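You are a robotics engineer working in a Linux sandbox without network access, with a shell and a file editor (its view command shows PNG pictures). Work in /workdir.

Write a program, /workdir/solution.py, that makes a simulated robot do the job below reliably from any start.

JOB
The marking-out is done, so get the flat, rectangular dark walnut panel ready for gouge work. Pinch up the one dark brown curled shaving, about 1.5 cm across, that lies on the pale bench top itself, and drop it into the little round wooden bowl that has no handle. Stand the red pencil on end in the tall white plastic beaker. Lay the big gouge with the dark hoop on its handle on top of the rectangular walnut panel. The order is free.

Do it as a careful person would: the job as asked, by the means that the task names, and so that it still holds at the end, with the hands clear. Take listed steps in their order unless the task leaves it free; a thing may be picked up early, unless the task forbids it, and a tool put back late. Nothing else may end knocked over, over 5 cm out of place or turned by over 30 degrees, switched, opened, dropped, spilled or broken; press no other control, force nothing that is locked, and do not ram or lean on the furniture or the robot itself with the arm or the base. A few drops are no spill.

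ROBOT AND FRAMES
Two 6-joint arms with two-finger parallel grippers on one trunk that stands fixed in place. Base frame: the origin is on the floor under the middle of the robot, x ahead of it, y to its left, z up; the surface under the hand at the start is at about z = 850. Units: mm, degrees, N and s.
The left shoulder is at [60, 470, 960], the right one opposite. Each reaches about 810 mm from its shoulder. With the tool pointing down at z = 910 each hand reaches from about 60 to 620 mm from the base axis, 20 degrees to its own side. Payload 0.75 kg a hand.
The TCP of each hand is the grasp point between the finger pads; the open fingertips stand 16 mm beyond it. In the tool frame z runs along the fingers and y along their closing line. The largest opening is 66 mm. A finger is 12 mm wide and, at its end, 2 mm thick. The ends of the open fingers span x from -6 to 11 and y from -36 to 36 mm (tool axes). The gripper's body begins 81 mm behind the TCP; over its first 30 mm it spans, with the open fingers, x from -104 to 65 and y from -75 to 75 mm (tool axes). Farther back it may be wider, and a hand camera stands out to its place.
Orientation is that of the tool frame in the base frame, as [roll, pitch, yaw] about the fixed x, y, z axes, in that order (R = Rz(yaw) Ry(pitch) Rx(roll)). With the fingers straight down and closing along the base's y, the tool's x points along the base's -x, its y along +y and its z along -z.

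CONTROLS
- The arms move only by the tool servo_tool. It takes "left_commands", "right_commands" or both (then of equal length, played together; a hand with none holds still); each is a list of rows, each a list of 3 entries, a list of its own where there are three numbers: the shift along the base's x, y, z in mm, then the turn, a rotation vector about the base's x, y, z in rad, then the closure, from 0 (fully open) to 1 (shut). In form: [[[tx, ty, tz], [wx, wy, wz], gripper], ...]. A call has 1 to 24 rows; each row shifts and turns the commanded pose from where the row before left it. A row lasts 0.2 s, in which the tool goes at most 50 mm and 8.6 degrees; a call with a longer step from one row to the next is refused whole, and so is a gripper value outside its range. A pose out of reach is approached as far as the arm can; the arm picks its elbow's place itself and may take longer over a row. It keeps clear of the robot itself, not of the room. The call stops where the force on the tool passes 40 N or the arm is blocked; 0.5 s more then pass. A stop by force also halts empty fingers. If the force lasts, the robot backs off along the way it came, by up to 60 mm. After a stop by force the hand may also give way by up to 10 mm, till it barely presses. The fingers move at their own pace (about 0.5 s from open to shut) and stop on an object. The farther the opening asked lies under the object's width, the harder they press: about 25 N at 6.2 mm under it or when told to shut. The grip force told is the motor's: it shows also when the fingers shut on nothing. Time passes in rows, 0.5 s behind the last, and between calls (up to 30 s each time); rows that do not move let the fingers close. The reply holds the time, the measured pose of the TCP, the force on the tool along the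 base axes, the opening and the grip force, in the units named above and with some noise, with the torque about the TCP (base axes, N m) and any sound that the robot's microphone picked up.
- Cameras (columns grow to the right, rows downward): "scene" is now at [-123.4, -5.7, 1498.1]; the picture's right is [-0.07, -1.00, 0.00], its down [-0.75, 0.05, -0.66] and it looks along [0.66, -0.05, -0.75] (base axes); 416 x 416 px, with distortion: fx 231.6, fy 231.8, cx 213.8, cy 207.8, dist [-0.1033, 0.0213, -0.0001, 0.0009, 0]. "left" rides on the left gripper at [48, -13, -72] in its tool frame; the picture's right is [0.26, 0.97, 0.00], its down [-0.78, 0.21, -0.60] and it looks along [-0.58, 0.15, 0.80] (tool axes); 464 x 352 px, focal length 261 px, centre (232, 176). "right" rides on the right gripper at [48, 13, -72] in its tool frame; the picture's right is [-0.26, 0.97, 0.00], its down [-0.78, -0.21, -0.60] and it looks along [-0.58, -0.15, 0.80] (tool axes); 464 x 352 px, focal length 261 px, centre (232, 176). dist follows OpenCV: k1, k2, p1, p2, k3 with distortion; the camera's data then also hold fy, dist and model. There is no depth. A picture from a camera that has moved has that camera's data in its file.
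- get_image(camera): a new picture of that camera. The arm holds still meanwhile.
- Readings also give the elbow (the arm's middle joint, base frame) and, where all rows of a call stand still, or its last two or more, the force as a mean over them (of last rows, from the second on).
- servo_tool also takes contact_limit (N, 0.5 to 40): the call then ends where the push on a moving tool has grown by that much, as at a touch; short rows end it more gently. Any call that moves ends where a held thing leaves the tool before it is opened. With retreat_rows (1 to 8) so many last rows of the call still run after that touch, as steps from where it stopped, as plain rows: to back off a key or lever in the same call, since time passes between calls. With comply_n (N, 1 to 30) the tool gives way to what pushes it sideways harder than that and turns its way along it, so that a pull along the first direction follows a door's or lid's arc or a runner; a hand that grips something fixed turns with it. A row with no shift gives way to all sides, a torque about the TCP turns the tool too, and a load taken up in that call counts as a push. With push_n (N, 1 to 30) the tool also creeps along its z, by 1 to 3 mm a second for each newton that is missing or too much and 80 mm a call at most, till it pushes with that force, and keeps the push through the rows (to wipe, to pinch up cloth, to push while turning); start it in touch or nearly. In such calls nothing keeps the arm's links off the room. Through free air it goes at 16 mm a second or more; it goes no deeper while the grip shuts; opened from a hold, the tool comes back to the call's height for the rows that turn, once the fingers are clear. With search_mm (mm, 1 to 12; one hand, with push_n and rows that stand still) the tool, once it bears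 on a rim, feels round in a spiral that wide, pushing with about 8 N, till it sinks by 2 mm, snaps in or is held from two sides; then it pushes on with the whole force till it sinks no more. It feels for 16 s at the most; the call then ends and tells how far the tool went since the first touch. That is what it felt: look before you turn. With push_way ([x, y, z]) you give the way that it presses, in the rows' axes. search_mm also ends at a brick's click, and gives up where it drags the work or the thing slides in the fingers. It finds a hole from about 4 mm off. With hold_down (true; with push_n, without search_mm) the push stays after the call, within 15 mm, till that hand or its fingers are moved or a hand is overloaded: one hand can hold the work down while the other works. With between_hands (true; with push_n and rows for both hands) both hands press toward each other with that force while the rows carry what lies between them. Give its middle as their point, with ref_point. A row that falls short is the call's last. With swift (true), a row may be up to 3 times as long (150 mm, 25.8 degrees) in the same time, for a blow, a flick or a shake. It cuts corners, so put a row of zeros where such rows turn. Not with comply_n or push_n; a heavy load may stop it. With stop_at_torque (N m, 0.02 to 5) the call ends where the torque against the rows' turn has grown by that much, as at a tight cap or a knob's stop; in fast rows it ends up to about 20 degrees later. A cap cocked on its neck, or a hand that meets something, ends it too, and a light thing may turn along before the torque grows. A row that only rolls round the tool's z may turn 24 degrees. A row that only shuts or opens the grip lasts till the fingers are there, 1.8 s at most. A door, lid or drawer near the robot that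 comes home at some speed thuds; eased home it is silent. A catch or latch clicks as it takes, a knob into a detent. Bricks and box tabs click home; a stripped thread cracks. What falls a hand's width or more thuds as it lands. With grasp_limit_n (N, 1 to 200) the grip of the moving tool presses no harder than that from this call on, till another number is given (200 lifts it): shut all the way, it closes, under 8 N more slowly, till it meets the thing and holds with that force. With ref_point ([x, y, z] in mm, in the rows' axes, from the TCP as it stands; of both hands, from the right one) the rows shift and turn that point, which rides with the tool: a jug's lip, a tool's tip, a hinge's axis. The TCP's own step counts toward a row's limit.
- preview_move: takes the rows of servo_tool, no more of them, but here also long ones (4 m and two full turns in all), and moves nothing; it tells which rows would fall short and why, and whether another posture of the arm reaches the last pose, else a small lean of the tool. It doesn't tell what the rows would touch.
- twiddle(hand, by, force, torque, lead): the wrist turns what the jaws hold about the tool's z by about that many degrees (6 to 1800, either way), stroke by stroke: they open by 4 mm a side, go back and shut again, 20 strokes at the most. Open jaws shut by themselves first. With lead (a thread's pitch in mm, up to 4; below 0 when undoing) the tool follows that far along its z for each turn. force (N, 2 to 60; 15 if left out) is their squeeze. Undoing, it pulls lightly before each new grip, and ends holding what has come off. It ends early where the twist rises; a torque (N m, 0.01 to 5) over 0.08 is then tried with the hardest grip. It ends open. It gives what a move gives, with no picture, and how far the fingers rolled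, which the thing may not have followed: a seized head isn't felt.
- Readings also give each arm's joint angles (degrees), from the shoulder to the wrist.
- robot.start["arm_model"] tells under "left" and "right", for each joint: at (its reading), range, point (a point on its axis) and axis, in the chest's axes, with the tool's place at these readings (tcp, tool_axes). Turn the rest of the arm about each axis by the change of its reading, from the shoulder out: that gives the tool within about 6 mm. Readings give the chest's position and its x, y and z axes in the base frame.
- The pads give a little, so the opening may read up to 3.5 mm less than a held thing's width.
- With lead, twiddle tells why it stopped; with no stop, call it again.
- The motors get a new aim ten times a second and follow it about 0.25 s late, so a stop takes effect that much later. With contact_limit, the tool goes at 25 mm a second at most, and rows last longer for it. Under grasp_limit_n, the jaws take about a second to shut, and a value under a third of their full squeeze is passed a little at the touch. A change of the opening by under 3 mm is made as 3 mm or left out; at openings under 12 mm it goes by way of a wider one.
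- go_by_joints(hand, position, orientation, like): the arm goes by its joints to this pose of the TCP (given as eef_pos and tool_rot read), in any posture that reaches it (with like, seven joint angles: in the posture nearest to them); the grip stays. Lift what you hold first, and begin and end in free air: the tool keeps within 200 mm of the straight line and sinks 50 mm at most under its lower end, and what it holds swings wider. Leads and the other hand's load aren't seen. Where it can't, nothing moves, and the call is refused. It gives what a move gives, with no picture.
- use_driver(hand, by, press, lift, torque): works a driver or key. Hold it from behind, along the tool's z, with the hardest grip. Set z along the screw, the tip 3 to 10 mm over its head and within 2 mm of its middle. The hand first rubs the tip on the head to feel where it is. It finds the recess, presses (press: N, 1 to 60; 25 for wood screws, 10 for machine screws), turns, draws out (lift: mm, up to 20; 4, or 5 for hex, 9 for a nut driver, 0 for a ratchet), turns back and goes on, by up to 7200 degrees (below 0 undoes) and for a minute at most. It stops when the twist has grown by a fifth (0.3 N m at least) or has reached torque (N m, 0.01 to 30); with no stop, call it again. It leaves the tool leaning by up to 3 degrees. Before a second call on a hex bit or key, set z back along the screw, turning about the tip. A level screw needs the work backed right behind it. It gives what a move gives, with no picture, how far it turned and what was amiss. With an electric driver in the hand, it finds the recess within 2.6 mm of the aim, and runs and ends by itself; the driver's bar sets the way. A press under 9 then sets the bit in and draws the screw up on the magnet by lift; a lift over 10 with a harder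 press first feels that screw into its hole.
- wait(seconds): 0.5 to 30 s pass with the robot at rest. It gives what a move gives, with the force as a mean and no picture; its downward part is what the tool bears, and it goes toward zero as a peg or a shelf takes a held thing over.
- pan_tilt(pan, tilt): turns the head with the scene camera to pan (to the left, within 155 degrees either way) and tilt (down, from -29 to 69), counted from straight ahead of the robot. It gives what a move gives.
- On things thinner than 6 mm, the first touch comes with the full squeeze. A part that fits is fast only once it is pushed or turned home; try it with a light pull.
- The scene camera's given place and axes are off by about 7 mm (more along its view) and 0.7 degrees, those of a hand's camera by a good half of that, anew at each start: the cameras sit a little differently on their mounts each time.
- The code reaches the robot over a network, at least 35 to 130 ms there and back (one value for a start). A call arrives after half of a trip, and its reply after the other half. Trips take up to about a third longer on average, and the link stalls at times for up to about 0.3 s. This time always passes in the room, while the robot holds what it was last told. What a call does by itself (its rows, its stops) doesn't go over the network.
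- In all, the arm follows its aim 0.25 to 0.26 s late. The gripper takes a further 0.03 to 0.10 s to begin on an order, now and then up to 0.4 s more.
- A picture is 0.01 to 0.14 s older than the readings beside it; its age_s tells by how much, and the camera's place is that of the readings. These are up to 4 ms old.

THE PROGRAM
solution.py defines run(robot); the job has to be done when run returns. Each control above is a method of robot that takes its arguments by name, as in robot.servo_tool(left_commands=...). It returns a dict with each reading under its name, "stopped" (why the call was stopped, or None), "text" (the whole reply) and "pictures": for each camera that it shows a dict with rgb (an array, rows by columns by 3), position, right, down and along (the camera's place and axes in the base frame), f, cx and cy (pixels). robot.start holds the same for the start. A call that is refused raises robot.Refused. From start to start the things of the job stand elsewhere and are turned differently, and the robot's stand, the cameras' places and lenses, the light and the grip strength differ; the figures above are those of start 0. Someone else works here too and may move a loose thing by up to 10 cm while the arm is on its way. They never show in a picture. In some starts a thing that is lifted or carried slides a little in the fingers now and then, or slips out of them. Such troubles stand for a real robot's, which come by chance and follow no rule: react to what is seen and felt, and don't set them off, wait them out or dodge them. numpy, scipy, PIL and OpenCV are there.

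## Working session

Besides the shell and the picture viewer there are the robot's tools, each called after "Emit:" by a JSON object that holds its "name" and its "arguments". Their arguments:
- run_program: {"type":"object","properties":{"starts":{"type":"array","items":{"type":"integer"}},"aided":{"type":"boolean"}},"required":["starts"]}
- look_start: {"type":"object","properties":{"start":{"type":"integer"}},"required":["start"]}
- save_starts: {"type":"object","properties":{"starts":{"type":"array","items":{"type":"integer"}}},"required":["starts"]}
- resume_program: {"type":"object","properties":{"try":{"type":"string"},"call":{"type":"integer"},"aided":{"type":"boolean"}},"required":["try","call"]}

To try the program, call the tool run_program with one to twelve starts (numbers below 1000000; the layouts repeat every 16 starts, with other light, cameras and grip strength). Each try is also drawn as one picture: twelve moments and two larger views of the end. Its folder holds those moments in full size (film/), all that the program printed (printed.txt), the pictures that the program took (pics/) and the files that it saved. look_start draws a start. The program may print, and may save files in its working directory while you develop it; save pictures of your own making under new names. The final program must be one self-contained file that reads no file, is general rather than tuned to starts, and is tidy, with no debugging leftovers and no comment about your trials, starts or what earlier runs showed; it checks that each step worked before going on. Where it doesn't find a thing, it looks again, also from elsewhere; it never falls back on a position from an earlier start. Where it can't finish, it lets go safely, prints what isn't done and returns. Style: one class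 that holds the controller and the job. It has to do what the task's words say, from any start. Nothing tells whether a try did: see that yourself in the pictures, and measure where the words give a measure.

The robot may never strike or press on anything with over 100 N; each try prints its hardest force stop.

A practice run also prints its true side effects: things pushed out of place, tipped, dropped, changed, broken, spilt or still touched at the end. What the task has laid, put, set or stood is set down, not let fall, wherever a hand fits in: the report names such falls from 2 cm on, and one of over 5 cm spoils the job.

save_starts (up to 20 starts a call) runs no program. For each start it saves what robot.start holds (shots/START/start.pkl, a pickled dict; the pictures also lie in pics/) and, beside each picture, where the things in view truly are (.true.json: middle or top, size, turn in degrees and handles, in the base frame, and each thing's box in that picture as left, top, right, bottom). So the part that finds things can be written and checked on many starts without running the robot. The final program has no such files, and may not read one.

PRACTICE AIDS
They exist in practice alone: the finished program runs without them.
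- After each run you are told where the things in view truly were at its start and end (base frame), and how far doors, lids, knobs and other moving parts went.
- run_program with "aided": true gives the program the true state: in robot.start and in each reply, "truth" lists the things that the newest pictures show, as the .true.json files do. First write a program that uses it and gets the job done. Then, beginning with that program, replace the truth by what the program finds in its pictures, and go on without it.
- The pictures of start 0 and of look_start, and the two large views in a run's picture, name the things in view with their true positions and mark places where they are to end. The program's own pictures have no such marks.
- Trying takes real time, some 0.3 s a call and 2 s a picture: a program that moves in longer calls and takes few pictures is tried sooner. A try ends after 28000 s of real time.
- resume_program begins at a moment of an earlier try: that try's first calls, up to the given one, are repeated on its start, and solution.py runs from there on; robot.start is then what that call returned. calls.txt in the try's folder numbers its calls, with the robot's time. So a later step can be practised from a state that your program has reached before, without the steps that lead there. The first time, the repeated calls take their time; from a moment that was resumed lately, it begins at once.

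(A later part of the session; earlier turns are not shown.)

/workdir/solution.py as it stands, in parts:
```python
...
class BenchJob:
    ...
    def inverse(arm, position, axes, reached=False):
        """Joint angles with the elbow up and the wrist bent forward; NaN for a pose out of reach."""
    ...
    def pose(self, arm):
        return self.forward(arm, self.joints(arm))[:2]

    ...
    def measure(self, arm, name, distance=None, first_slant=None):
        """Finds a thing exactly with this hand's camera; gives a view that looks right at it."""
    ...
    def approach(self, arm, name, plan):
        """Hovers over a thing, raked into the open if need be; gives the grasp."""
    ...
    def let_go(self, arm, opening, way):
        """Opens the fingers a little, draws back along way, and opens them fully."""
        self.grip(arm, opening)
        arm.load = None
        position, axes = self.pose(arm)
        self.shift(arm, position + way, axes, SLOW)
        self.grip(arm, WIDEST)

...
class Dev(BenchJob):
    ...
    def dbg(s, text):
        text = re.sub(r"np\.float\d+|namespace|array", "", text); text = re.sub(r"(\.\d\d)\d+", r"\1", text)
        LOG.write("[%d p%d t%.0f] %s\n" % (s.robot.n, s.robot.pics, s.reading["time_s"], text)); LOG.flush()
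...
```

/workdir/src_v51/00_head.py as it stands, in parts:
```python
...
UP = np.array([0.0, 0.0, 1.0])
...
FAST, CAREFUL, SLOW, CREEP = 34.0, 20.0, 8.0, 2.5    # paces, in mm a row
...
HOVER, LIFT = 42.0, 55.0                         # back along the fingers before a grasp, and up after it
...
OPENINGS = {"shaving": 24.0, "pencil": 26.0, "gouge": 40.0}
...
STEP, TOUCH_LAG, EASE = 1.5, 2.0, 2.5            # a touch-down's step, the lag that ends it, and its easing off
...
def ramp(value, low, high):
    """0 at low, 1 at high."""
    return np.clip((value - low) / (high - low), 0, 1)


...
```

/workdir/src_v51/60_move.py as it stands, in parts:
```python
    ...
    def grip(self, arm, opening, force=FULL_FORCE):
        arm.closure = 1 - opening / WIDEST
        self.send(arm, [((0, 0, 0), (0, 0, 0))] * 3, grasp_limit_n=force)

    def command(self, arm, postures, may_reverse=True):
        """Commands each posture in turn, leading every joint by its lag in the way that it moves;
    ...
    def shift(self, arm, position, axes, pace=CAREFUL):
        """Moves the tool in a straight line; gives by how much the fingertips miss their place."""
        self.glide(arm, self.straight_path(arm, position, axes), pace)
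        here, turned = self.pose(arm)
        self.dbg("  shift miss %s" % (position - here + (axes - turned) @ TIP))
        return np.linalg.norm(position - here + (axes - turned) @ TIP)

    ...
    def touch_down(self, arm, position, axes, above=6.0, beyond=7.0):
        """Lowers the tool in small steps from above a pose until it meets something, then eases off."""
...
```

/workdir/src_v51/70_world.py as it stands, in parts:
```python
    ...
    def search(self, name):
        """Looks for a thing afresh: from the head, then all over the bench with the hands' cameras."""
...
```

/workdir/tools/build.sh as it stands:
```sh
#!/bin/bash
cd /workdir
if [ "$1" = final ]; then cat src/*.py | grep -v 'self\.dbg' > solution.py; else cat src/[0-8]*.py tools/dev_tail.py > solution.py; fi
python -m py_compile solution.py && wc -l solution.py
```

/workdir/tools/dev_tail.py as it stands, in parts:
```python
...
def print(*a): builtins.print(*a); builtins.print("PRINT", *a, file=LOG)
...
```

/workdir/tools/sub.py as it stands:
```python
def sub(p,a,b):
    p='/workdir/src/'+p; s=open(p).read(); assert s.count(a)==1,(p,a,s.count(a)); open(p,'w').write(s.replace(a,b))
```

```bash
cd /workdir; grep -n -i "pencil\|touch\|grip\|insert\|swing" runs/052_start1017/log.txt | sed -n 1,45p | cut -c1-220; echo ======; grep -n -i "insert\|swing\|held" runs/052_start1015/log.txt | cut -c1-220; grep -n "self.dbg" src/*.py | cut -c1-170 | head -40
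```

```text
5:[4 p1 t3]   head pencil (fit=(0.73), place=([273., -84., 850.]), yaw=(1.17), seen=(1.0))
6:[4 p1 t3]   NEW PLACE pencil
20:[28 p13 t50]   head pencil (fit=(0.73), place=([273., -84., 850.]), yaw=(1.17), seen=(1.0))
26:[30 p14 t54]   head pencil (fit=(0.73), place=([273., -84., 850.]), yaw=(1.17), seen=(1.0))
39:[42 p15 t71]   gripped shaving width 3.6 force 11.7 off [-0.2  0.8 -0.6] F [-4.1, 3.4, 1.9]
48:[53 p17 t93] == stand_pencil_in_beaker 0
52:[66 p23 t122]   hand pencil (fit=(0.91), place=([275., -86., 850.]), yaw=(1.16), seen=(1.0))
55:[67 p24 t122]   head pencil (fit=(0.72), place=([274., -82., 850.]), yaw=(1.17), seen=(1.0))
58:[72 p26 t137]   hand pencil (fit=(0.91), place=([275., -87., 850.]), yaw=(1.16), seen=(1.0))
64:[75 p28 t141]   hand pencil (fit=(0.78), place=([278., -80., 850.]), yaw=(1.16), seen=(0.86))
73:[85 p28 t154]   gripped pencil width 5.9 force 33.0 off [-0.3 -0.9  1. ] F [-1.5, -2.2, 5.2]
88:[104 p29 t182]   hand pencil (fit=(0.92), place=([ 321., -165.,  850.]), yaw=(1.95), seen=(1.0))
94:[107 p31 t185]   hand pencil (fit=(0.30), place=([ 321., -164.,  850.]), yaw=(1.96), seen=(0.38))
103:[117 p31 t200]   gripped pencil width 6.6 force 33.1 off [ 0.3 -2.   2.1] F [-0.8, 1.1, 3.3]
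105:[122 p32 t215]   held pencil fit 1.00 swing 0.5 aside 2
123:[141 p33 t239] == stand_pencil_in_beaker 1
150:[168 p39 t292]   gripped gouge width 28.1 force 32.6 off [-1.4  0.1  0.5] F [1.8, 0.3, 5.7]
======
79:[97 p27 t192]   held pencil fit 0.99 swing 2.0 aside 6
src/40_see.py:61:        self.dbg_found = found
src/40_see.py:105:                self.dbg_note = found[-1].mode = int(widest < 9); found[-1].info = np.array([alone, strength, width, length, redness])
src/40_see.py:122:        self.dbg("streak %.2f %.2f" % (strongest(redder, 0.045), strongest(darker, 0.1)))
src/40_see.py:131:        self.dbg("  beaker red %s" % [int((inside & (redness > t) & (tones[..., 0] < -0.25)).sum()) for t in (0.1, 0.15, 0.2, 0.3, 0.4)])
src/40_see.py:147:        self.dbg("  held pencil fit %.2f swing %.1f aside %.0f" % (fit.max(), swing[fit.argmax()] / DEG, aside[fit.argmax()]))
src/60_move.py:64:        self.dbg("  shift miss %s" % (position - here + (axes - turned) @ TIP))
src/60_move.py:105:            self.dbg("  step %.1f at %.1f F %s xy %s" % (level, levels[-1], self.reading[arm.name + "_wrist_force"], (self.pose(arm)[0]-position)[:2].r
src/60_move.py:110:                self.dbg("  eased %.1f F %s xy %s" % (self.pose(arm)[0][2] - position[2] - levels[-1], self.reading[arm.name + "_wrist_force"], (self.p
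src/70_world.py:21:            self.dbg("  head %s %s" % (name, self.dbg_found))
src/70_world.py:33:                    self.dbg("  NEW PLACE %s" % name)
src/70_world.py:69:        self.dbg("  hand %s %s" % (name, found or (name != "shaving" and ("NOT", self.dbg_found))))
src/70_world.py:101:        self.dbg("  cal %s target %s ties %d errors %s" % (arm.name, target, len(arm.ties), np.r_[arm.errors[:6] / DEG, arm.errors[6:9]]))
src/70_world.py:116:                self.dbg("    close %s" % [(m.place, m.fit) for m in marks])
src/70_world.py:128:                self.dbg("  mark %s" % mark)
src/80_job.py:64:            self.dbg("  grasp cost %.1f near %s" % (grasp.cost, self.neighbours(name)))
src/80_job.py:68:                    self.dbg("  nudge %s cost %.1f way %s gaps %s" % (name, stroke.cost, stroke.way, [self.gap_between(name, o) for o in self.neighbours(
src/80_job.py:86:        self.dbg("  gripped %s width %.1f force %s off %s F %s" % (name, arm.opening, self.reading[arm.name + "_finger_force"], self.pose(arm)[0] - posit
src/80_job.py:277:                self.dbg("== %s %d" % (do.__name__, tried))
```

```bash
cd /workdir && sed -n 62,74p runs/052_start1017/log.txt | cut -c1-200; sed -n 92,106p runs/052_start1017/log.txt | cut -c1-200; echo; echo "pencil grips:"; grep -h "gripped pencil" runs/0{23,24,26,39,44,47,49,52}_*/log.txt | awk '{print $7}' | sort -n | awk '{a[NR]=$1} END{print NR; for(i=1;i<=10;i++) printf "%s ",a[i]; printf " ... "; for(i=NR-8;i<=NR;i++) printf "%s ",a[i]; print ""}'; grep "gripped pencil" runs/0{23,24,26,39,44,47,49,52}_*/log.txt | awk '$7<5 || $7>8' | cut -c1-170; echo swings; grep -h "held pencil" runs/0{23,24,26,39,44,47,49,52}_*/log.txt | awk '{print $9}' | sort -n | tr '\n' ' '; grep -l "cannot be brought over the beaker" runs/*/printed.txt
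```

```text
[74 p27 t141]   head bowl (fit=(0.63), place=([503., 347., 850.]), yaw=(0.0), seen=(1.0))
[74 p27 t141]   head beaker (fit=(0.09), place=([ 438., -338.,  850.]), yaw=(0.0), seen=(0.33))
[75 p28 t141]   hand pencil (fit=(0.78), place=([278., -80., 850.]), yaw=(1.16), seen=(0.86))
[77 p28 t146]   shift miss [0.7 0.5 3.8]
[78 p28 t148]   shift miss [ 0.5  0.4 -0.8]
[79 p28 t148]   step 4.5 at 2.5 F [1.5, 4.2, 5.9] xy [-0.9 -1.2]
[80 p28 t149]   step 3.0 at 2.1 F [1.3, 3.9, 5.2] xy [-0.2 -1.5]
[81 p28 t150]   step 1.5 at 1.2 F [0.9, 3.5, 6.7] xy [ 0.1 -1.1]
[82 p28 t151]   step 0.0 at 1.0 F [1.6, 3.7, 11.8] xy [ 0.1 -1.1]
[83 p28 t152]   step -1.5 at 1.0 F [-0.7, -0.1, 11.2] xy [ 0.1 -1.1]
[84 p28 t152]   eased 0.0 F [-2.6, -4.8, 4.2] xy [ 0.1 -1.1]
[85 p28 t154]   gripped pencil width 5.9 force 33.0 off [-0.3 -0.9  1. ] F [-1.5, -2.2, 5.2]
[86 p28 t157]   shift miss [-2.5 -4.4  1.1]
[106 p30 t185]   head bowl (fit=(0.65), place=([503., 346., 850.]), yaw=(0.0), seen=(1.0))
[106 p30 t185]   head beaker (fit=(0.44), place=([ 433. , -332.5,  850. ]), yaw=(0.0), seen=(1.0))
[107 p31 t185]   hand pencil (fit=(0.30), place=([ 321., -164.,  850.]), yaw=(1.96), seen=(0.38))
[109 p31 t191]   shift miss [ 2.5 -1.5  5.5]
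[110 p31 t193]   shift miss [-0.   0.7 -0.9]
[111 p31 t194]   step 4.5 at 2.8 F [-6.0, -15.7, 1.8] xy [-0.5 -1.6]
[112 p31 t195]   step 3.0 at 2.4 F [-5.0, -12.6, 1.7] xy [-0.3 -1.7]
[113 p31 t196]   step 1.5 at 2.4 F [-5.7, -10.4, 6.1] xy [-0.2 -1.6]
[114 p31 t196]   step 0.0 at 2.4 F [-3.3, -5.8, 6.9] xy [-0.1 -1.6]
[115 p31 t197]   step -1.5 at 2.3 F [-3.5, -3.8, 10.7] xy [ 0.  -1.5]
[116 p31 t198]   eased -0.0 F [0.7, 6.9, 5.9] xy [ 0.  -1.6]
[117 p31 t200]   gripped pencil width 6.6 force 33.1 off [ 0.3 -2.   2.1] F [-0.8, 1.1, 3.3]
[118 p31 t202]   shift miss [ 0.5 -0.5 -1.5]
[122 p32 t215]   held pencil fit 1.00 swing 0.5 aside 2
[123 p33 t215]   head beaker (fit=(0.44), place=([ 431. , -331.5,  850. ]), yaw=(0.0), seen=(1.0))

pencil grips:
123
0.0 0.0 0.0 0.0 0.0 0.0 5.3 5.3 5.3 5.4  ... 6.7 6.7 6.7 6.7 6.7 6.7 6.8 6.8 6.8 
runs/039_start226/log.txt:[84 p26 t165]   gripped pencil width 0.0 force 24.3 off [-1.3  0.6 10.1] F [6.1, 15.3, -1.2]
runs/044_start236/log.txt:[79 p24 t152]   gripped pencil width 0.0 force 25.8 off [-1.  -0.3  0.4] F [-3.9, -9.3, 2.3]
runs/044_start242/log.txt:[80 p25 t160]   gripped pencil width 0.0 force 25.7 off [-1.  -1.8  7. ] F [-4.9, -9.1, -6.5]
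runs/047_start254/log.txt:[80 p25 t151]   gripped pencil width 0.0 force 18.8 off [ 0.4 -0.2  5.9] F [4.6, 6.8, -6.9]
runs/047_start258/log.txt:[87 p27 t174]   gripped pencil width 0.0 force 25.6 off [ 0.2 -1.   7.1] F [0.2, -1.3, -4.7]
runs/049_start265/log.txt:[118 p31 t201]   gripped pencil width 0.0 force 25.9 off [ 0.  -1.8 10.9] F [0.4, 1.2, -4.8]
swings
-5.5 -4.0 -2.5 -1.0 -1.0 -1.0 -1.0 -1.0 0.5 0.5 0.5 0.5 0.5 0.5 0.5 0.5 0.5 0.5 0.5 0.5 0.5 0.5 0.5 0.5 0.5 0.5 0.5 0.5 0.5 0.5 0.5 0.5 0.5 0.5 0.5 0.5 0.5 0.5 0.5 0.5 0.5 0.5 0.5 0.5 0.5 0.5 0.5 0.5 0.5 0.5 0.5 0.5 0.5 0.5 0.5 0.5 0.5 0.5 0.5 0.5 0.5 0.5 0.5 0.5 0.5 0.5 0.5 0.5 0.5 0.5 0.5 0.5 0.5 0.5 0.5 0.5 0.5 0.5 0.5 0.5 0.5 0.5 0.5 0.5 2.0 2.0 2.0 2.0 3.5 3.5 3.5 3.5 runs/017_start15/printed.txt
runs/047_start257/printed.txt
runs/047_start258/printed.txt
runs/050_start1010/printed.txt
runs/051_start1015/printed.txt
```

```bash
cd /workdir && for r in 049_start265 047_start258 047_start254 044_start242; do echo "== $r"; n=$(grep -n "gripped pencil width 0.0" runs/$r/log.txt | head -1 | cut -d: -f1); sed -n "$((n-13)),$((n))p" runs/$r/log.txt | grep -v "head " | cut -c1-130; done; for r in 047_start257 047_start258; do echo "== $r"; grep -A3 -B1 "held pencil" runs/$r/log.txt | cut -c1-130; done
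```

```text
== 049_start265
[108 p31 t187]   hand pencil (fit=(0.33), place=([ 318., -166.,  850.]), yaw=(1.95), seen=(0.40))
[110 p31 t193]   shift miss [ 0.5 -0.7  6.5]
[111 p31 t195]   shift miss [-0.8  0.6  0. ]
[112 p31 t196]   step 4.5 at 6.5 F [-1.6, -3.7, -6.1] xy [ 0.5 -1.3]
[113 p31 t196]   step 3.0 at 6.8 F [-1.8, -6.7, -4.7] xy [ 0.4 -0.9]
[114 p31 t197]   step 1.5 at 6.9 F [-1.4, -3.3, -3.1] xy [ 0.4 -0.7]
[115 p31 t198]   step 0.0 at 7.1 F [-2.0, -3.6, -2.1] xy [ 0.5 -0.6]
[116 p31 t199]   step -1.5 at 6.8 F [3.1, 7.7, -0.2] xy [1.1 0.1]
[117 p31 t200]   eased 1.3 F [-0.4, -1.5, -7.6] xy [ 0.1 -2.1]
[118 p31 t201]   gripped pencil width 0.0 force 25.9 off [ 0.  -1.8 10.9] F [0.4, 1.2, -4.8]
== 047_start258
[76 p27 t158]   hand pencil (fit=(0.28), place=([ 324., -114.,  850.]), yaw=(1.80), seen=(0.31))
[78 p27 t165]   shift miss [2.8 1.8 9.1]
[79 p27 t166]   shift miss [ 0.9 -0.2  1. ]
[80 p27 t167]   step 4.5 at 5.6 F [-2.7, -4.1, -5.1] xy [-0.3 -1. ]
[81 p27 t168]   step 3.0 at 5.9 F [5.2, 12.4, -2.1] xy [ 0.3 -0.5]
[82 p27 t169]   step 1.5 at 6.0 F [-0.6, -1.2, -2.6] xy [ 0.4 -0.4]
[83 p27 t170]   step 0.0 at 5.9 F [2.7, 7.2, -0.5] xy [0.9 0.3]
[84 p27 t171]   step -1.5 at 5.6 F [5.8, 15.7, 0.9] xy [1.5 1.3]
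[85 p27 t172]   step -3.0 at 5.5 F [4.3, 11.5, 0.4] xy [1.6 1.3]
[86 p27 t172]   eased 0.6 F [5.1, 14.5, -3.0] xy [ 0.8 -0. ]
[87 p27 t174]   gripped pencil width 0.0 force 25.6 off [ 0.2 -1.   7.1] F [0.2, -1.3, -4.7]
== 047_start254
[69 p25 t136]   hand pencil (fit=(0.32), place=([ 320., -203.,  850.]), yaw=(1.67), seen=(0.35))
[71 p25 t142]   shift miss [-0.1  1.6  6.4]
[72 p25 t144]   shift miss [ 0.6  1.5 -2.6]
[73 p25 t144]   step 4.5 at 7.4 F [5.2, 10.4, -1.8] xy [1.4 0.4]
[74 p25 t145]   step 3.0 at 6.7 F [6.5, 15.0, -0.9] xy [2.  1.1]
[75 p25 t146]   step 1.5 at 5.4 F [7.5, 14.9, -2.0] xy [1.4 0.6]
[76 p25 t147]   step 0.0 at 5.2 F [5.8, 12.0, -0.8] xy [1.6 0.9]
[77 p25 t148]   step -1.5 at 4.7 F [5.2, 10.0, 0.1] xy [1.7 1.3]
[78 p25 t148]   step -3.0 at 4.4 F [3.9, 8.4, 1.0] xy [1.8 1.6]
[79 p25 t149]   eased 1.2 F [4.5, 7.1, -5.8] xy [ 0.7 -0.1]
[80 p25 t151]   gripped pencil width 0.0 force 18.8 off [ 0.4 -0.2  5.9] F [4.6, 6.8, -6.9]
== 044_start242
[70 p25 t145]   hand pencil (fit=(0.31), place=([ 323., -115.,  850.]), yaw=(1.79), seen=(0.35))
[72 p25 t151]   shift miss [ 0.7  2.1 14.4]
[73 p25 t153]   shift miss [-0.2  1.2  3.1]
[74 p25 t154]   step 4.5 at 3.0 F [2.3, 5.5, -5.3] xy [-0.3 -1.4]
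[75 p25 t155]   step 3.0 at 3.4 F [-1.5, -3.3, -6.3] xy [-0.3 -1.4]
[76 p25 t156]   step 1.5 at 3.4 F [9.2, 18.2, -1.5] xy [-0.  -0.8]
[77 p25 t157]   step 0.0 at 3.5 F [4.1, 10.9, -1.0] xy [ 0.1 -0.8]
[78 p25 t158]   step -1.5 at 3.5 F [5.9, 12.8, -2.1] xy [ 0.6 -0.1]
[79 p25 t158]   eased 0.8 F [-0.3, 0.2, -6.3] xy [-0.3 -1.9]
[80 p25 t160]   gripped pencil width 0.0 force 25.7 off [-1.  -1.8  7. ] F [-4.9, -9.1, -6.5]
== 047_start257
[131 p32 t262]   shift miss [ 1.1  0.4 -0.7]
[136 p33 t278]   held pencil fit 1.00 swing 0.5 aside 18
[137 p34 t278]   head beaker (fit=(0.46), place=([ 402., -355.,  850.]), yaw=(0.0), seen=(1.0))
[141 p35 t285]   hand beaker ('NOT', (fit=(0.14), place=([ 411., -370.,  850.]), yaw=(0.0), seen=(0.71)))
[144 p36 t292]   head beaker (fit=(0.45), place=([ 404., -355.,  850.]), yaw=(0.0), seen=(1.0))
--
[148 p38 t296]   hand beaker (fit=(0.28), place=([ 409.2, -369.9,  850. ]), yaw=(0.0), seen=(0.82))
[151 p39 t303]   held pencil fit 1.00 swing 0.5 aside 18
[152 p40 t303]   head beaker (fit=(0.44), place=([ 403.2, -354.9,  850. ]), yaw=(0.0), seen=(1.0))
[152 p40 t303]   NEW PLACE beaker
[155 p41 t310]   hand beaker ('NOT', (fit=(0.11), place=([ 411.2, -369.9,  850. ]), yaw=(0.0), seen=(0.64)))
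--
[162 p44 t322]   hand beaker (fit=(0.32), place=([ 409.3, -370.2,  850. ]), yaw=(0.0), seen=(0.86))
[165 p45 t328]   held pencil fit 1.00 swing 0.5 aside 18
[166 p46 t328]   head beaker (fit=(0.44), place=([ 403.3, -355.2,  850. ]), yaw=(0.0), seen=(1.0))
[166 p46 t328]   NEW PLACE beaker
[169 p47 t335]   hand beaker ('NOT', (fit=(0.12), place=([ 411.3, -370.2,  850. ]), yaw=(0.0), seen=(0.64)))
--
[176 p50 t347]   hand beaker (fit=(0.29), place=([ 409.4, -369.9,  850. ]), yaw=(0.0), seen=(0.83))
[179 p51 t354]   held pencil fit 1.00 swing 0.5 aside 18
[180 p52 t354]   head beaker (fit=(0.44), place=([ 403.4, -354.9,  850. ]), yaw=(0.0), seen=(1.0))
[180 p52 t354]   NEW PLACE beaker
[183 p53 t360]   hand beaker ('NOT', (fit=(0.12), place=([ 410.4, -369.9,  850. ]), yaw=(0.0), seen=(0.67)))
--
[190 p56 t372]   hand beaker (fit=(0.31), place=([ 408.9, -370. ,  850. ]), yaw=(0.0), seen=(0.84))
[193 p57 t378]   held pencil fit 1.00 swing 0.5 aside 20
[194 p58 t378]   head beaker (fit=(0.44), place=([ 402.9, -355. ,  850. ]), yaw=(0.0), seen=(1.0))
[194 p58 t378]   NEW PLACE beaker
[197 p59 t385]   hand beaker ('NOT', (fit=(0.09), place=([ 410.9, -371. ,  850. ]), yaw=(0.0), seen=(0.68)))
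--
[251 p68 t486]   shift miss [-0.5  0.9  2.4]
[256 p69 t504]   held pencil fit 1.00 swing 0.5 aside -6
[257 p70 t504]   head beaker (fit=(0.46), place=([ 402.9, -355. ,  850. ]), yaw=(0.0), seen=(1.0))
[258 p70 t507]   shift miss [-1.8  1.   0.3]
[259 p70 t509]   shift miss [-0.7 -0.4  0.1]
== 047_start258
[170 p43 t313]   shift miss [-0.6 -1.8 -2.1]
[176 p44 t332]   held pencil fit 1.00 swing 0.5 aside 2
[177 p45 t332]   head beaker (fit=(0.55), place=([ 387. , -265.5,  850. ]), yaw=(0.0), seen=(1.0))
[178 p45 t335]   shift miss [0.2 0.8 5.8]
[179 p45 t338]   shift miss [ 0.9 -2.7 -1.1]
```

```bash
cd /workdir && cat > tools/t_touch.py <<'E'
import glob,re,numpy as np
R=[]
for f in sorted(glob.glob('runs/0[2-5]*/log.txt')):
    if f[5:8] not in('023','024','026','039','044','047','049','052'): continue
    L=open(f).read().split('\n'); seq=[]
    for i,l in enumerate(L):
        m=re.search(r'step (\S+) at (\S+) F \[(.*?)\]',l)
        if m: seq.append((float(m[1]),float(m[2]),*map(float,m[3].split(',')))); continue
        if 'eased' in l and seq:
            g=re.search(r'gripped (\w+) width (\S+)',L[i+1])
            if g: R.append((g[1],float(g[2]),f[5:-8],np.array(seq)))
        seq=[]
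for name in('shaving','pencil','gouge'):
    S=[r for r in R if r[0]==name]; ok=[r for r in S if r[1]>1.5]; bad=[r for r in S if r[1]<=1.5]
    fz=np.array([r[3][-1,4] for r in ok]); lv=np.array([r[3][-1,1] for r in ok])
    print(name,len(ok),'ok: Fz pct',np.percentile(fz,[0,2,5,10,25,50,90,100]).round(1),'level pct',np.percentile(lv,[0,5,50,95,100]).round(1))
    print('   ok with Fz<4:',[(r[2][-3:],r[3][-1,1],r[3][-1,4]) for r in ok if r[3][-1,4]<4].__repr__().replace('np.float64',''))
    print('   bad:',[(r[2][-3:],r[3][-1,1],r[3][-1,4]) for r in bad].__repr__().replace('np.float64',''))
sl=[(r[3][-1,4]-r[3][-3,4])/3 for r in R if len(r[3])>=3 and r[1]>1.5]; print('N/mm',np.percentile(sl,[5,25,50,75,95]).round(1))
E
python tools/t_touch.py
```

```text
shaving 87 ok: Fz pct [ 8.2  8.6  9.  10.2 12.  13.8 17.4 19.7] level pct [-1.7 -1.4 -0.5  0.4  0.9]
   ok with Fz<4: []
   bad: []
pencil 117 ok: Fz pct [-2.3  0.8  5.9  7.8  9.4 11.8 17.  23.9] level pct [-2.  -1.5  1.4  3.3  5. ]
   ok with Fz<4: [('233', (5.0), (0.7)), ('249', (3.8), (-1.3)), ('254', (1.3), (0.9)), ('258', (-0.8), (-2.3))]
   bad: [('226', (3.3), (-1.7)), ('236', (0.4), (10.6)), ('242', (3.5), (-2.1)), ('254', (4.4), (1.0)), ('258', (5.5), (0.4)), ('265', (6.8), (-0.2))]
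gouge 85 ok: Fz pct [-2.3  0.2  1.5  5.   7.   8.8 13.3 14.6] level pct [-1.4 -1.1  0.6  5.5 12. ]
   ok with Fz<4: [('204', (3.3), (1.4)), ('212', (5.1), (2.6)), ('208', (6.7), (2.9)), ('229', (5.6), (2.0)), ('233', (5.8), (1.2)), ('236', (0.8), (-2.3)), ('258', (6.4), (-0.3)), ('274', (12.0), (0.4))]
   bad: []
N/mm [0.3 1.  1.6 2.2 3.2]
```

```bash
cd /workdir && cat tools/mkexp.sh; cat tools/exp_grip.py | head -40; sed -n '/def touch_down/,$p' src/60_move.py; grep -n "^STEP" src/00_head.py; sed -n '/^def run/,$p' tools/dev_tail.py
```

```text
#!/bin/bash
cd /workdir; cat src/[0-8]*.py tools/dev_tail.py > solution.py; sed "s/@V@/$1/; s/@N@/$2/" tools/exp_pinch.py >> solution.py; python -m py_compile solution.py
import numpy as np
VARIANT = "@V@"
def run(robot):
    def go(op, lim, rows=2, shift=(0,0,0)):
        kw = {} if lim is None else dict(grasp_limit_n=lim)
        r = robot.servo_tool(left_commands=[[list(shift),[0,0,0],1-op/66]]*rows, **kw)
        print(op, lim, "t", r["time_s"], "w", r["left_width"], "f", r["left_finger_force"], r["left_eef_pos"], r["left_wrist_force"], r["stopped"])
        return r
    print(robot.start["left_eef_pos"], robot.start["left_width"])
    steps = eval(VARIANT)
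    for op, lim in steps: go(op, lim)
    go(op, None, 8, (0,0,5))
    go(op, None, 3)
    r = robot.get_image(camera="left")
    print([ (t["name"], t["centre"], t["foot_top_z"]) for t in r.get("truth", []) if "shav" in t["name"]])
    def touch_down(self, arm, position, axes, above=6.0, beyond=7.0):
        """Lowers the tool in small steps from above a pose until it meets something, then eases off."""
        for _ in range(3):
            self.shift(arm, position + (above + 12) * UP, axes, SLOW)
            from_above = self.pose(arm)[0][2] > position[2] + above + 3      # else friction feels like a touch
            if self.shift(arm, position + above * UP, axes, CREEP) < 3.5 and from_above:
                break
        levels = [self.pose(arm)[0][2] - position[2]]
        for level in np.arange(above, -beyond, -STEP) - STEP:
            self.command(arm, [self.inverse(arm, position + level * UP, axes)], may_reverse=False)
            levels.append(self.pose(arm)[0][2] - position[2])
            self.dbg("  step %.1f at %.1f F %s xy %s" % (level, levels[-1], self.reading[arm.name + "_wrist_force"], (self.pose(arm)[0]-position)[:2].round(1)))
            stalled = len(levels) > 2 and levels[-3] - levels[-1] < STEP and levels[-2] - levels[-1] < STEP / 3
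            if stalled and levels[-1] - level > TOUCH_LAG * (1 + 3 * ramp(levels[-1], 1.5, 5.5)):
                eased = self.inverse(arm, position + (levels[-1] + EASE) * UP, axes)
                self.command(arm, [eased], may_reverse=False)
                self.dbg("  eased %.1f F %s xy %s" % (self.pose(arm)[0][2] - position[2] - levels[-1], self.reading[arm.name + "_wrist_force"], (self.pose(arm)[0]-position)[:2].round(1)))
                return

53:STEP, TOUCH_LAG, EASE = 1.5, 2.0, 2.5            # a touch-down's step, the lag that ends it, and its easing off
def run(robot):
    spy = Spy(robot)
    if robot.start["time_s"] > 1:
        spy.start = pickle.loads(OLD_START)
    job = Dev(spy); job.reading = robot.start
    if robot.start["time_s"] > 1: job.handled.add("shaving")
    try: job.run()
    except Exception: print(traceback.format_exc())
    finally:
        print("calls", job.robot.n, "pics", job.robot.pics, "time", job.reading["time_s"], "cpu %.0f" % time.process_time())
        pickle.dump(dict(views=job.saved, start=spy.start, calls=job.robot.calls), open("log.pkl", "wb"))
```

```bash
cd /workdir && python - <<'E'
import sys; sys.path.insert(0,'tools')
from sub import sub
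p='src/60_move.py'; s=open(p).read()
a=s.index('            if stalled and levels[-1] - level > TOUCH_LAG'); 
old=s[a:]
new='''            if not stalled or levels[-1] - level <= TOUCH_LAG * (1 + 3 * ramp(levels[-1], 1.5, 5.5)):
                continue
            if arm.load or self.reading[arm.name + "_wrist_force"][2] > TOUCH_FORCE:
                eased = self.inverse(arm, position + (levels[-1] + EASE) * UP, axes)
                self.command(arm, [eased], may_reverse=False)
                self.dbg("  eased %.1f F %s xy %s" % (self.pose(arm)[0][2] - position[2] - levels[-1], self.reading[arm.name + "_wrist_force"], (self.pose(arm)[0]-position)[:2].round(1)))
                return
            self.dbg("  FRICTION")
            self.shift(arm, position + (level + levels[-1]) / 2 * UP, axes, CREEP)    # only friction holds it up

'''
open(p,'w').write(s[:a]+new)
sub('00_head.py','and its easing off\n','and its easing off\nTOUCH_FORCE = 3.0                                # the least upward force that is read at a real touch\n')
E
cat > tools/exp_touch.py <<'E'


class Exp(Dev):
    def pick(self, arm, name, plan):
        if plan != self.plan_middle_grasp:
            for k in range(5 if name == "pencil" else 3):
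                g = self.approach(arm, name, plan)
                self.grip(arm, OPENINGS[name])
                self.touch_down(arm, g.position, g.axes, above=6, beyond=25)
                self.dbg("  TRIAL %s at %.1f" % (name, self.pose(arm)[0][2] - g.position[2]))
                self.let_go(arm, OPENINGS[name], LIFT * UP)
                self.measure(arm, name, first_slant=((0, 15), (60, 15), (-60, 15))[k % 3])
        super().pick(arm, name, plan)

    def shaving_is_in_bowl(self): return True


Dev = Exp
E
tools/build.sh; cat tools/exp_touch.py >> solution.py; python -m py_compile solution.py
```

```text
1562 solution.py
```

Emit:
{"name": "run_program", "arguments": {"starts": [265,258,1017,274]}}

```text
start 265: the program ran to its end; ended at 613 s after 331 calls; force stops 0; side effects: none; picture: runs/053_start265/film.png
truly, at the start (base frame, mm): small wooden bowl middle [512.0, 346.0, 864.0], turned 52.0 degrees; pencil middle [278.0, -82.0, 854.0], turned -113.0 degrees; white plastic beaker middle [434.0, -345.0, 933.0], turned -113.0 degrees; hooped carving gouge middle [532.0, -95.0, 863.0], turned -89.0 degrees; walnut panel middle [420.0, 2.0, 861.0], turned 91.0 degrees; one-hand bar clamp middle [631.0, -315.0, 789.0], turned 10.0 degrees
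truly, at the end (base frame, mm): small wooden bowl middle [512.0, 346.0, 864.0], turned 52.0 degrees; white plastic beaker middle [434.0, -345.0, 933.0], turned -113.0 degrees; hooped carving gouge middle [424.0, 5.0, 886.0], turned -89.0 degrees; walnut panel middle [420.0, 2.0, 861.0], turned 91.0 degrees
truly, parts that move: sliding clamp jaw slides from -88 (shut) to 85 (open) mm: -0.5 at the start, -0.5 to -0.5 on the way, -0.5 at the end; vice handle turns from 0 (shut) to 6300 (open) degrees: 3734 at the start, 3734 to 3734 on the way, 3734 at the end; vice jaw slides from 0 (shut) to 70 (open) mm: 41.5 at the start, 41.5 to 41.5 on the way, 41.5 at the end; clamp release lever turns from 0 (shut) to 18 (open) degrees: -0 at the start, -0 to -0 on the way, -0 at the end; clamp trigger turns from 0 (shut) to 18 (open) degrees: -0 at the start, -0 to -0 on the way, -0 at the end
All done.
calls 331 pics 60 time 612.8 cpu 78

start 258: the program ran to its end; ended at 531 s after 312 calls; force stops 0; side effects: none; picture: runs/053_start258/film.png
truly, at the start (base frame, mm): small wooden bowl middle [609.0, 265.0, 864.0], turned 9.0 degrees; pencil middle [326.0, -116.0, 854.0], turned -78.0 degrees; white plastic beaker middle [402.0, -283.0, 933.0], turned -17.0 degrees; hooped carving gouge middle [544.0, 15.0, 863.0], turned -89.0 degrees; walnut panel middle [410.0, 87.0, 861.0], turned 96.0 degrees
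truly, at the end (base frame, mm): curled shaving middle [407.0, 243.0, 853.0], turned 150.0 degrees; small wooden bowl middle [609.0, 265.0, 864.0], turned 9.0 degrees; white plastic beaker middle [402.0, -283.0, 933.0], turned -17.0 degrees; hooped carving gouge middle [408.0, 86.0, 885.0], turned -95.0 degrees; walnut panel middle [410.0, 87.0, 861.0], turned 96.0 degrees
truly, parts that move: clamp release lever turns from 0 (shut) to 18 (open) degrees: -0 at the start, -0 to -0 on the way, -0 at the end; sliding clamp jaw slides from -88 (shut) to 85 (open) mm: -0.5 at the start, -0.5 to -0.5 on the way, -0.5 at the end; vice handle turns from 0 (shut) to 6300 (open) degrees: 3734 at the start, 3734 to 3734 on the way, 3734 at the end; vice jaw slides from 0 (shut) to 70 (open) mm: 41.5 at the start, 41.5 to 41.5 on the way, 41.5 at the end; clamp trigger turns from 0 (shut) to 18 (open) degrees: -0 at the start, -0 to -0 on the way, -0 at the end
All done.
calls 312 pics 55 time 531.3 cpu 68

start 1017: the program ran to its end; ended at 578 s after 312 calls; force stops 0; side effects: none; picture: runs/053_start1017/film.png
truly, at the start (base frame, mm): small wooden bowl middle [512.0, 346.0, 864.0], turned 52.0 degrees; pencil middle [278.0, -82.0, 854.0], turned -113.0 degrees; white plastic beaker middle [434.0, -345.0, 933.0], turned -113.0 degrees; hooped carving gouge middle [532.0, -95.0, 863.0], turned -89.0 degrees; walnut panel middle [420.0, 2.0, 861.0], turned 91.0 degrees; drill plug middle [650.0, 370.0, 905.0], turned 0.0 degrees; one-hand bar clamp middle [631.0, -315.0, 789.0], turned 10.0 degrees
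truly, at the end (base frame, mm): small wooden bowl middle [512.0, 346.0, 864.0], turned 52.0 degrees; white plastic beaker middle [433.0, -279.0, 933.0], turned -111.0 degrees; hooped carving gouge middle [423.0, 5.0, 886.0], turned -91.0 degrees; walnut panel middle [420.0, 2.0, 861.0], turned 91.0 degrees
truly, parts that move: sliding clamp jaw slides from -88 (shut) to 85 (open) mm: -0.5 at the start, -0.5 to -0.5 on the way, -0.5 at the end; vice handle turns from 0 (shut) to 6300 (open) degrees: 3734 at the start, 3734 to 3734 on the way, 3734 at the end; vice jaw slides from 0 (shut) to 70 (open) mm: 41.5 at the start, 41.5 to 41.5 on the way, 41.5 at the end; clamp release lever turns from 0 (shut) to 18 (open) degrees: -0 at the start, -0 to -0 on the way, -0 at the end; clamp trigger turns from 0 (shut) to 18 (open) degrees: -0 at the start, -0 to -0 on the way, -0 at the end
All done.
calls 312 pics 56 time 577.7 cpu 74

start 274: the program ran to its end; ended at 489 s after 301 calls; force stops 0; side effects: none; picture: runs/053_start274/film.png
truly, at the start (base frame, mm): small wooden bowl middle [609.0, 265.0, 864.0], turned 9.0 degrees; pencil middle [326.0, -116.0, 854.0], turned -78.0 degrees; white plastic beaker middle [402.0, -283.0, 933.0], turned -17.0 degrees; hooped carving gouge middle [544.0, 15.0, 863.0], turned -89.0 degrees; walnut panel middle [410.0, 87.0, 861.0], turned 96.0 degrees
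truly, at the end (base frame, mm): curled shaving middle [407.0, 243.0, 853.0], turned 150.0 degrees; small wooden bowl middle [609.0, 265.0, 864.0], turned 9.0 degrees; white plastic beaker middle [401.0, -283.0, 932.0], turned -17.0 degrees; hooped carving gouge middle [411.0, 83.0, 886.0], turned -96.0 degrees; walnut panel middle [409.0, 87.0, 861.0], turned 96.0 degrees
truly, parts that move: clamp release lever turns from 0 (shut) to 18 (open) degrees: -0 at the start, -0 to -0 on the way, -0 at the end; sliding clamp jaw slides from -88 (shut) to 85 (open) mm: -0.5 at the start, -0.5 to -0.5 on the way, -0.5 at the end; vice handle turns from 0 (shut) to 6300 (open) degrees: 3734 at the start, 3734 to 3734 on the way, 3734 at the end; vice jaw slides from 0 (shut) to 70 (open) mm: 41.5 at the start, 41.5 to 41.5 on the way, 41.5 at the end
All done.
calls 301 pics 50 time 488.7 cpu 62
```

```bash
cd /workdir; for d in runs/053_*; do echo "== $d: $(grep -h 'TRIAL' $d/log.txt | awk '{printf "%s%s ", substr($5,1,1), $7}')"; grep -h "gripped" $d/log.txt | cut -c1-100; done; grep -h -B4 -A9 FRICTION runs/053_*/log.txt | grep -v "head \|hand " | cut -c1-100 | head -120
```

```text
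== runs/053_start1017: p2.4 p2.3 p2.1 p1.9 p2.5 g0.8 g1.4 g2.0 
[38 p13 t70]   gripped pencil width 5.9 force 33.4 off [-0.5  0.6  0.9] F [-3.8, -5.9, 2.5]
[165 p31 t302]   gripped pencil width 5.9 force 32.6 off [ 1.  -0.1  2.4] F [0.5, 4.3, 1.3]
[271 p48 t504]   gripped gouge width 28.1 force 33.0 off [-0.3  0.8  1.9] F [-14.5, -10.7, 0.9]
== runs/053_start258: p-1.0 p-0.9 p-0.9 p-1.0 p-1.2 g0.9 g1.2 g1.1 
[153 p30 t242]   gripped pencil width 6.4 force 32.6 off [ 0.3 -0.1 -0.7] F [-4.7, -12.6, 1.6]
[284 p51 t491]   gripped gouge width 27.2 force 33.2 off [-1.   0.3  1.3] F [-6.3, 3.5, 3.4]
== runs/053_start265: p1.6 p1.6 p1.2 p1.4 p1.9 g-0.1 g-0.2 g0.1 
[47 p17 t90]   gripped pencil width 6.0 force 32.9 off [-2.4  0.3  0. ] F [0.3, 0.5, 4.8]
[180 p35 t339]   gripped pencil width 6.0 force 32.4 off [3.2 1.1 1.6] F [-2.3, 0.4, -0.4]
[292 p52 t543]   gripped gouge width 27.8 force 32.8 off [-1.2  0.6 -0.1] F [-12.4, -10.4, 0.9]
== runs/053_start274: p-0.7 p-1.0 p-0.4 p-0.5 p-0.5 g-0.0 g1.7 g1.8 
[149 p25 t221]   gripped pencil width 6.5 force 32.2 off [-0.2 -0.4 -1. ] F [-7.7, -15.6, 0.6]
[272 p46 t449]   gripped gouge width 27.3 force 32.2 off [1.3 0.1 1.1] F [5.4, -3.5, 5.5]
[224 p42 t423]   shift miss [ 0.5  1.6 -2.3]
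[225 p42 t424]   step 4.5 at 8.7 F [4.8, 2.0, -3.3] xy [-0.7 -1.1]
[226 p42 t424]   step 3.0 at 9.5 F [8.1, 6.4, -1.2] xy [ 0.2 -0.3]
[227 p42 t425]   step 1.5 at 9.8 F [3.7, 1.5, -1.3] xy [ 0.5 -0. ]
[227 p42 t425]   FRICTION
[228 p42 t427]   shift miss [1.8 0.4 4.2]
[229 p42 t428]   step 0.0 at 1.5 F [-20.0, -15.0, 1.8] xy [-1.4  0.1]
[230 p42 t428]   step -1.5 at 1.5 F [-17.2, -13.7, 3.4] xy [-1.2  0.1]
[231 p42 t429]   step -3.0 at 1.4 F [-4.8, -3.4, 3.2] xy [-0.8  0.4]
[232 p42 t430]   eased 0.0 F [-16.7, -12.3, -0.7] xy [-1.   0.2]
[232 p42 t430]   TRIAL gouge at 1.4
[234 p42 t434]   shift miss [-0.2  0.3  1.9]
[239 p43 t448]   grasp cost 3.5 near []
--
[37 p15 t78]   step 3.0 at 4.7 F [9.2, 19.6, -2.4] xy [-1.   0.7]
[38 p15 t79]   step 1.5 at 3.4 F [8.7, 17.6, -1.4] xy [-1.1  0.2]
[39 p15 t80]   step 0.0 at 3.2 F [7.1, 14.6, -1.8] xy [-1.1  0.3]
[40 p15 t80]   step -1.5 at 3.2 F [4.2, 8.2, -1.6] xy [-1.   0.6]
[40 p15 t80]   FRICTION
[41 p15 t82]   shift miss [-1.6  2.2 -2.2]
[42 p15 t82]   step -3.0 at -1.1 F [-9.9, -20.1, 4.5] xy [ 1.6 -2. ]
[43 p15 t83]   step -4.5 at -1.2 F [-5.0, -9.6, 7.2] xy [ 1.7 -1.9]
[44 p15 t84]   step -6.0 at -1.2 F [-5.3, -10.5, 9.0] xy [ 1.8 -1.9]
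[45 p15 t85]   eased 0.2 F [-7.9, -18.4, 1.0] xy [ 1.2 -0.9]
[45 p15 t85]   TRIAL pencil at -1.0
[47 p15 t89]   shift miss [ 1.1 -0.5 -1.7]
[50 p16 t94]   grasp cost 2.2 near ['beaker']
--
[59 p18 t110]   step 1.5 at 6.5 F [6.5, 14.0, 1.0] xy [-0.3 -0. ]
[60 p18 t110]   step 0.0 at 6.4 F [1.3, 4.5, 0.8] xy [-0.3 -0. ]
[61 p18 t111]   step -1.5 at 6.1 F [2.4, 4.8, 1.4] xy [-0.   0.5]
[62 p18 t112]   step -3.0 at 6.0 F [2.3, 4.4, 1.9] xy [-0.1  0.8]
[62 p18 t112]   FRICTION
[63 p18 t114]   shift miss [ 0.5 -0.7  2.1]
[64 p18 t114]   step -4.5 at -0.7 F [-8.3, -16.2, 6.9] xy [-0.1  0.8]
[65 p18 t115]   step -6.0 at -0.9 F [-2.6, 0.8, 11.1] xy [0.1 1. ]
[66 p18 t116]   step -7.5 at -1.0 F [-0.9, 5.2, 14.8] xy [0.2 1. ]
[67 p18 t117]   eased 0.1 F [-3.0, -3.6, 2.1] xy [-0.1  1. ]
[67 p18 t117]   TRIAL pencil at -0.9
[69 p18 t121]   shift miss [-0.1 -0.8  0.1]
[72 p19 t124]   grasp cost 2.2 near ['beaker']
--
[82 p21 t140]   step 0.0 at 5.0 F [4.2, 11.1, -1.2] xy [0.7 0.1]
[83 p21 t141]   step -1.5 at 4.6 F [4.2, 8.3, -0.8] xy [1.1 0.7]
[84 p21 t141]   step -3.0 at 3.9 F [6.3, 12.8, 0.5] xy [1.3 1. ]
[85 p21 t142]   step -4.5 at 3.8 F [3.6, 9.2, 1.0] xy [1.3 1. ]
[85 p21 t142]   FRICTION
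[86 p21 t144]   shift miss [1.  0.3 0.5]
[87 p21 t145]   step -6.0 at -0.9 F [-8.6, -13.0, 11.1] xy [-0.8 -0.2]
[88 p21 t145]   step -7.5 at -1.0 F [-7.1, -11.8, 13.1] xy [-0.7 -0.1]
[89 p21 t146]   step -9.0 at -1.0 F [-8.9, -13.5, 13.1] xy [-0.7 -0.1]
[90 p21 t147]   eased 0.1 F [-5.8, -12.8, 2.7] xy [-1.  -0.2]
[90 p21 t147]   TRIAL pencil at -0.9
[92 p21 t151]   shift miss [1.4 0.2 0.9]
[96 p22 t160]   grasp cost 2.2 near ['beaker']
--
[125 p27 t208]   step 1.5 at 6.1 F [5.5, 13.1, -0.1] xy [ 0.2 -0.2]
[126 p27 t208]   step 0.0 at 6.1 F [2.7, 7.6, -0.3] xy [ 0.3 -0.3]
[127 p27 t209]   step -1.5 at 5.7 F [4.9, 10.1, 1.2] xy [0.5 0.3]
[128 p27 t210]   step -3.0 at 5.5 F [3.1, 7.0, 1.8] xy [0.7 0.5]
[128 p27 t210]   FRICTION
[129 p27 t212]   shift miss [ 3.  -0.2  1.9]
[130 p27 t212]   step -4.5 at -1.3 F [0.5, 8.3, 10.3] xy [-2.   0.6]
[131 p27 t213]   step -6.0 at -1.3 F [-2.8, 4.0, 11.5] xy [-2.   0.6]
[132 p27 t214]   step -7.5 at -1.3 F [-5.3, -4.3, 12.7] xy [-2.   0.6]
[133 p27 t215]   eased 0.1 F [-2.4, 0.0, 4.1] xy [-2.2  0.6]
[133 p27 t215]   TRIAL pencil at -1.2
[135 p27 t219]   shift miss [0.8 0.6 2.8]
[138 p28 t222]   grasp cost 2.2 near ['beaker']
--
[27 p10 t54]   step 1.5 at 7.2 F [8.0, 16.7, 1.0] xy [1.2 2.7]
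[28 p10 t54]   step 0.0 at 5.0 F [9.1, 18.4, 1.2] xy [0.8 2.2]
[29 p10 t55]   step -1.5 at 4.9 F [4.2, 9.2, -0.2] xy [0.7 2.2]
[30 p10 t56]   step -3.0 at 4.8 F [6.1, 11.4, 2.3] xy [0.9 2.9]
[30 p10 t56]   FRICTION
[31 p10 t57]   shift miss [-0.9 -2.4 -1.7]
[32 p10 t58]   step -4.5 at -1.2 F [8.1, 19.9, 12.1] xy [0.7 1.2]
[33 p10 t59]   step -6.0 at -1.2 F [7.3, 20.2, 12.8] xy [0.8 1.2]
[34 p10 t60]   step -7.5 at -1.3 F [8.2, 23.2, 15.1] xy [0.9 1.2]
[35 p10 t60]   eased 0.6 F [-0.2, -2.0, 2.0] xy [-0.   0.1]
[35 p10 t60]   TRIAL pencil at -0.7
[37 p10 t64]   shift miss [1.4 2.2 6.8]
[40 p11 t69]   grasp cost 4.9 near []
--
[49 p13 t84]   step 1.5 at 5.9 F [5.5, 11.5, -0.1] xy [-1.   0.2]
[50 p13 t84]   step 0.0 at 5.6 F [7.9, 17.6, 0.7] xy [-0.6  1.1]
[51 p13 t85]   step -1.5 at 5.1 F [4.3, 11.9, 0.6] xy [-0.6  1.1]
[52 p13 t86]   step -3.0 at 4.6 F [5.3, 12.0, 0.9] xy [-0.4  1.4]
[52 p13 t86]   FRICTION
[53 p13 t87]   shift miss [0.3 1.3 1.6]
[54 p13 t88]   step -4.5 at -1.0 F [-0.6, 5.3, 12.4] xy [-0.  -1.1]
[55 p13 t89]   step -6.0 at -1.0 F [2.1, 8.2, 14.2] xy [ 0.1 -1.1]
[56 p13 t90]   step -7.5 at -1.0 F [-1.1, 1.4, 14.2] xy [ 0.1 -1.1]
[57 p13 t90]   eased 0.0 F [-2.3, -3.7, 4.2] xy [-0.1 -1. ]
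[57 p13 t90]   TRIAL pencil at -1.0
[59 p13 t94]   shift miss [ 0.6 -1.  -0.8]
[62 p14 t98]   grasp cost 4.8 near []
--
[72 p16 t112]   step 0.0 at 7.9 F [4.6, 6.5, 0.7] xy [-0.9  1.7]
[73 p16 t113]   step -1.5 at 6.7 F [7.2, 17.7, 1.6] xy [-0.5  2.1]
[74 p16 t114]   step -3.0 at 5.6 F [6.3, 13.6, 1.1] xy [-0.9  1.7]
[75 p16 t115]   step -4.5 at 5.3 F [6.5, 14.0, 2.1] xy [-0.7  2. ]
[75 p16 t115]   FRICTION
[76 p16 t116]   shift miss [2.3 0.8 0.7]
[77 p16 t117]   step -6.0 at -0.4 F [-5.7, -3.3, 11.9] xy [-1.8 -0.3]
[78 p16 t118]   step -7.5 at -0.6 F [-10.5, -16.0, 10.8] xy [-1.7 -0.3]
[79 p16 t118]   step -9.0 at -0.7 F [-8.6, -12.6, 15.1] xy [-1.6 -0.3]
[80 p16 t119]   eased 0.3 F [-13.3, -26.7, 0.5] xy [-0.9 -0.2]
[80 p16 t119]   TRIAL pencil at -0.4
[82 p16 t123]   shift miss [-3.2  2.4  4.4]
[86 p17 t131]   grasp cost 4.8 near []
--
[95 p19 t150]   step 3.0 at 5.0 F [10.3, 25.0, 0.0] xy [0.8 0.9]
[96 p19 t150]   step 1.5 at 3.0 F [10.7, 24.5, -0.5] xy [ 0.5 -0.3]
[97 p19 t151]   step 0.0 at 2.9 F [6.4, 14.3, -0.7] xy [ 0.5 -0.3]
[98 p19 t152]   step -1.5 at 2.8 F [6.0, 15.2, -0.8] xy [0.6 0. ]
[98 p19 t152]   FRICTION
[99 p19 t153]   shift miss [ 1.4 -0.6  1. ]
[100 p19 t154]   step -3.0 at -0.4 F [-6.0, -10.9, 4.4] xy [-1.2  0.8]
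[101 p19 t155]   step -4.5 at -0.5 F [-1.7, -2.2, 8.9] xy [-1.2  0.8]
```

```bash
cd /workdir && tools/build.sh final && diff solution_final_v51.py.txt solution.py; awk 'length>115' solution.py; grep -c dbg solution.py; cp solution.py solution_final_v52.py.txt; cp -r src src_v52; md5sum solution.py
```

```text
1499 solution.py
53a54
> TOUCH_FORCE = 3.0                                # the least upward force that is read at a real touch
1002c1003,1005
<             if stalled and levels[-1] - level > TOUCH_LAG * (1 + 3 * ramp(levels[-1], 1.5, 5.5)):
---
>             if not stalled or levels[-1] - level <= TOUCH_LAG * (1 + 3 * ramp(levels[-1], 1.5, 5.5)):
>                 continue
>             if arm.load or self.reading[arm.name + "_wrist_force"][2] > TOUCH_FORCE:
1005a1009
>             self.shift(arm, position + (level + levels[-1]) / 2 * UP, axes, CREEP)    # only friction holds it up
0
6da9c939026946b877fb145d4aaf5e63  solution.py
```

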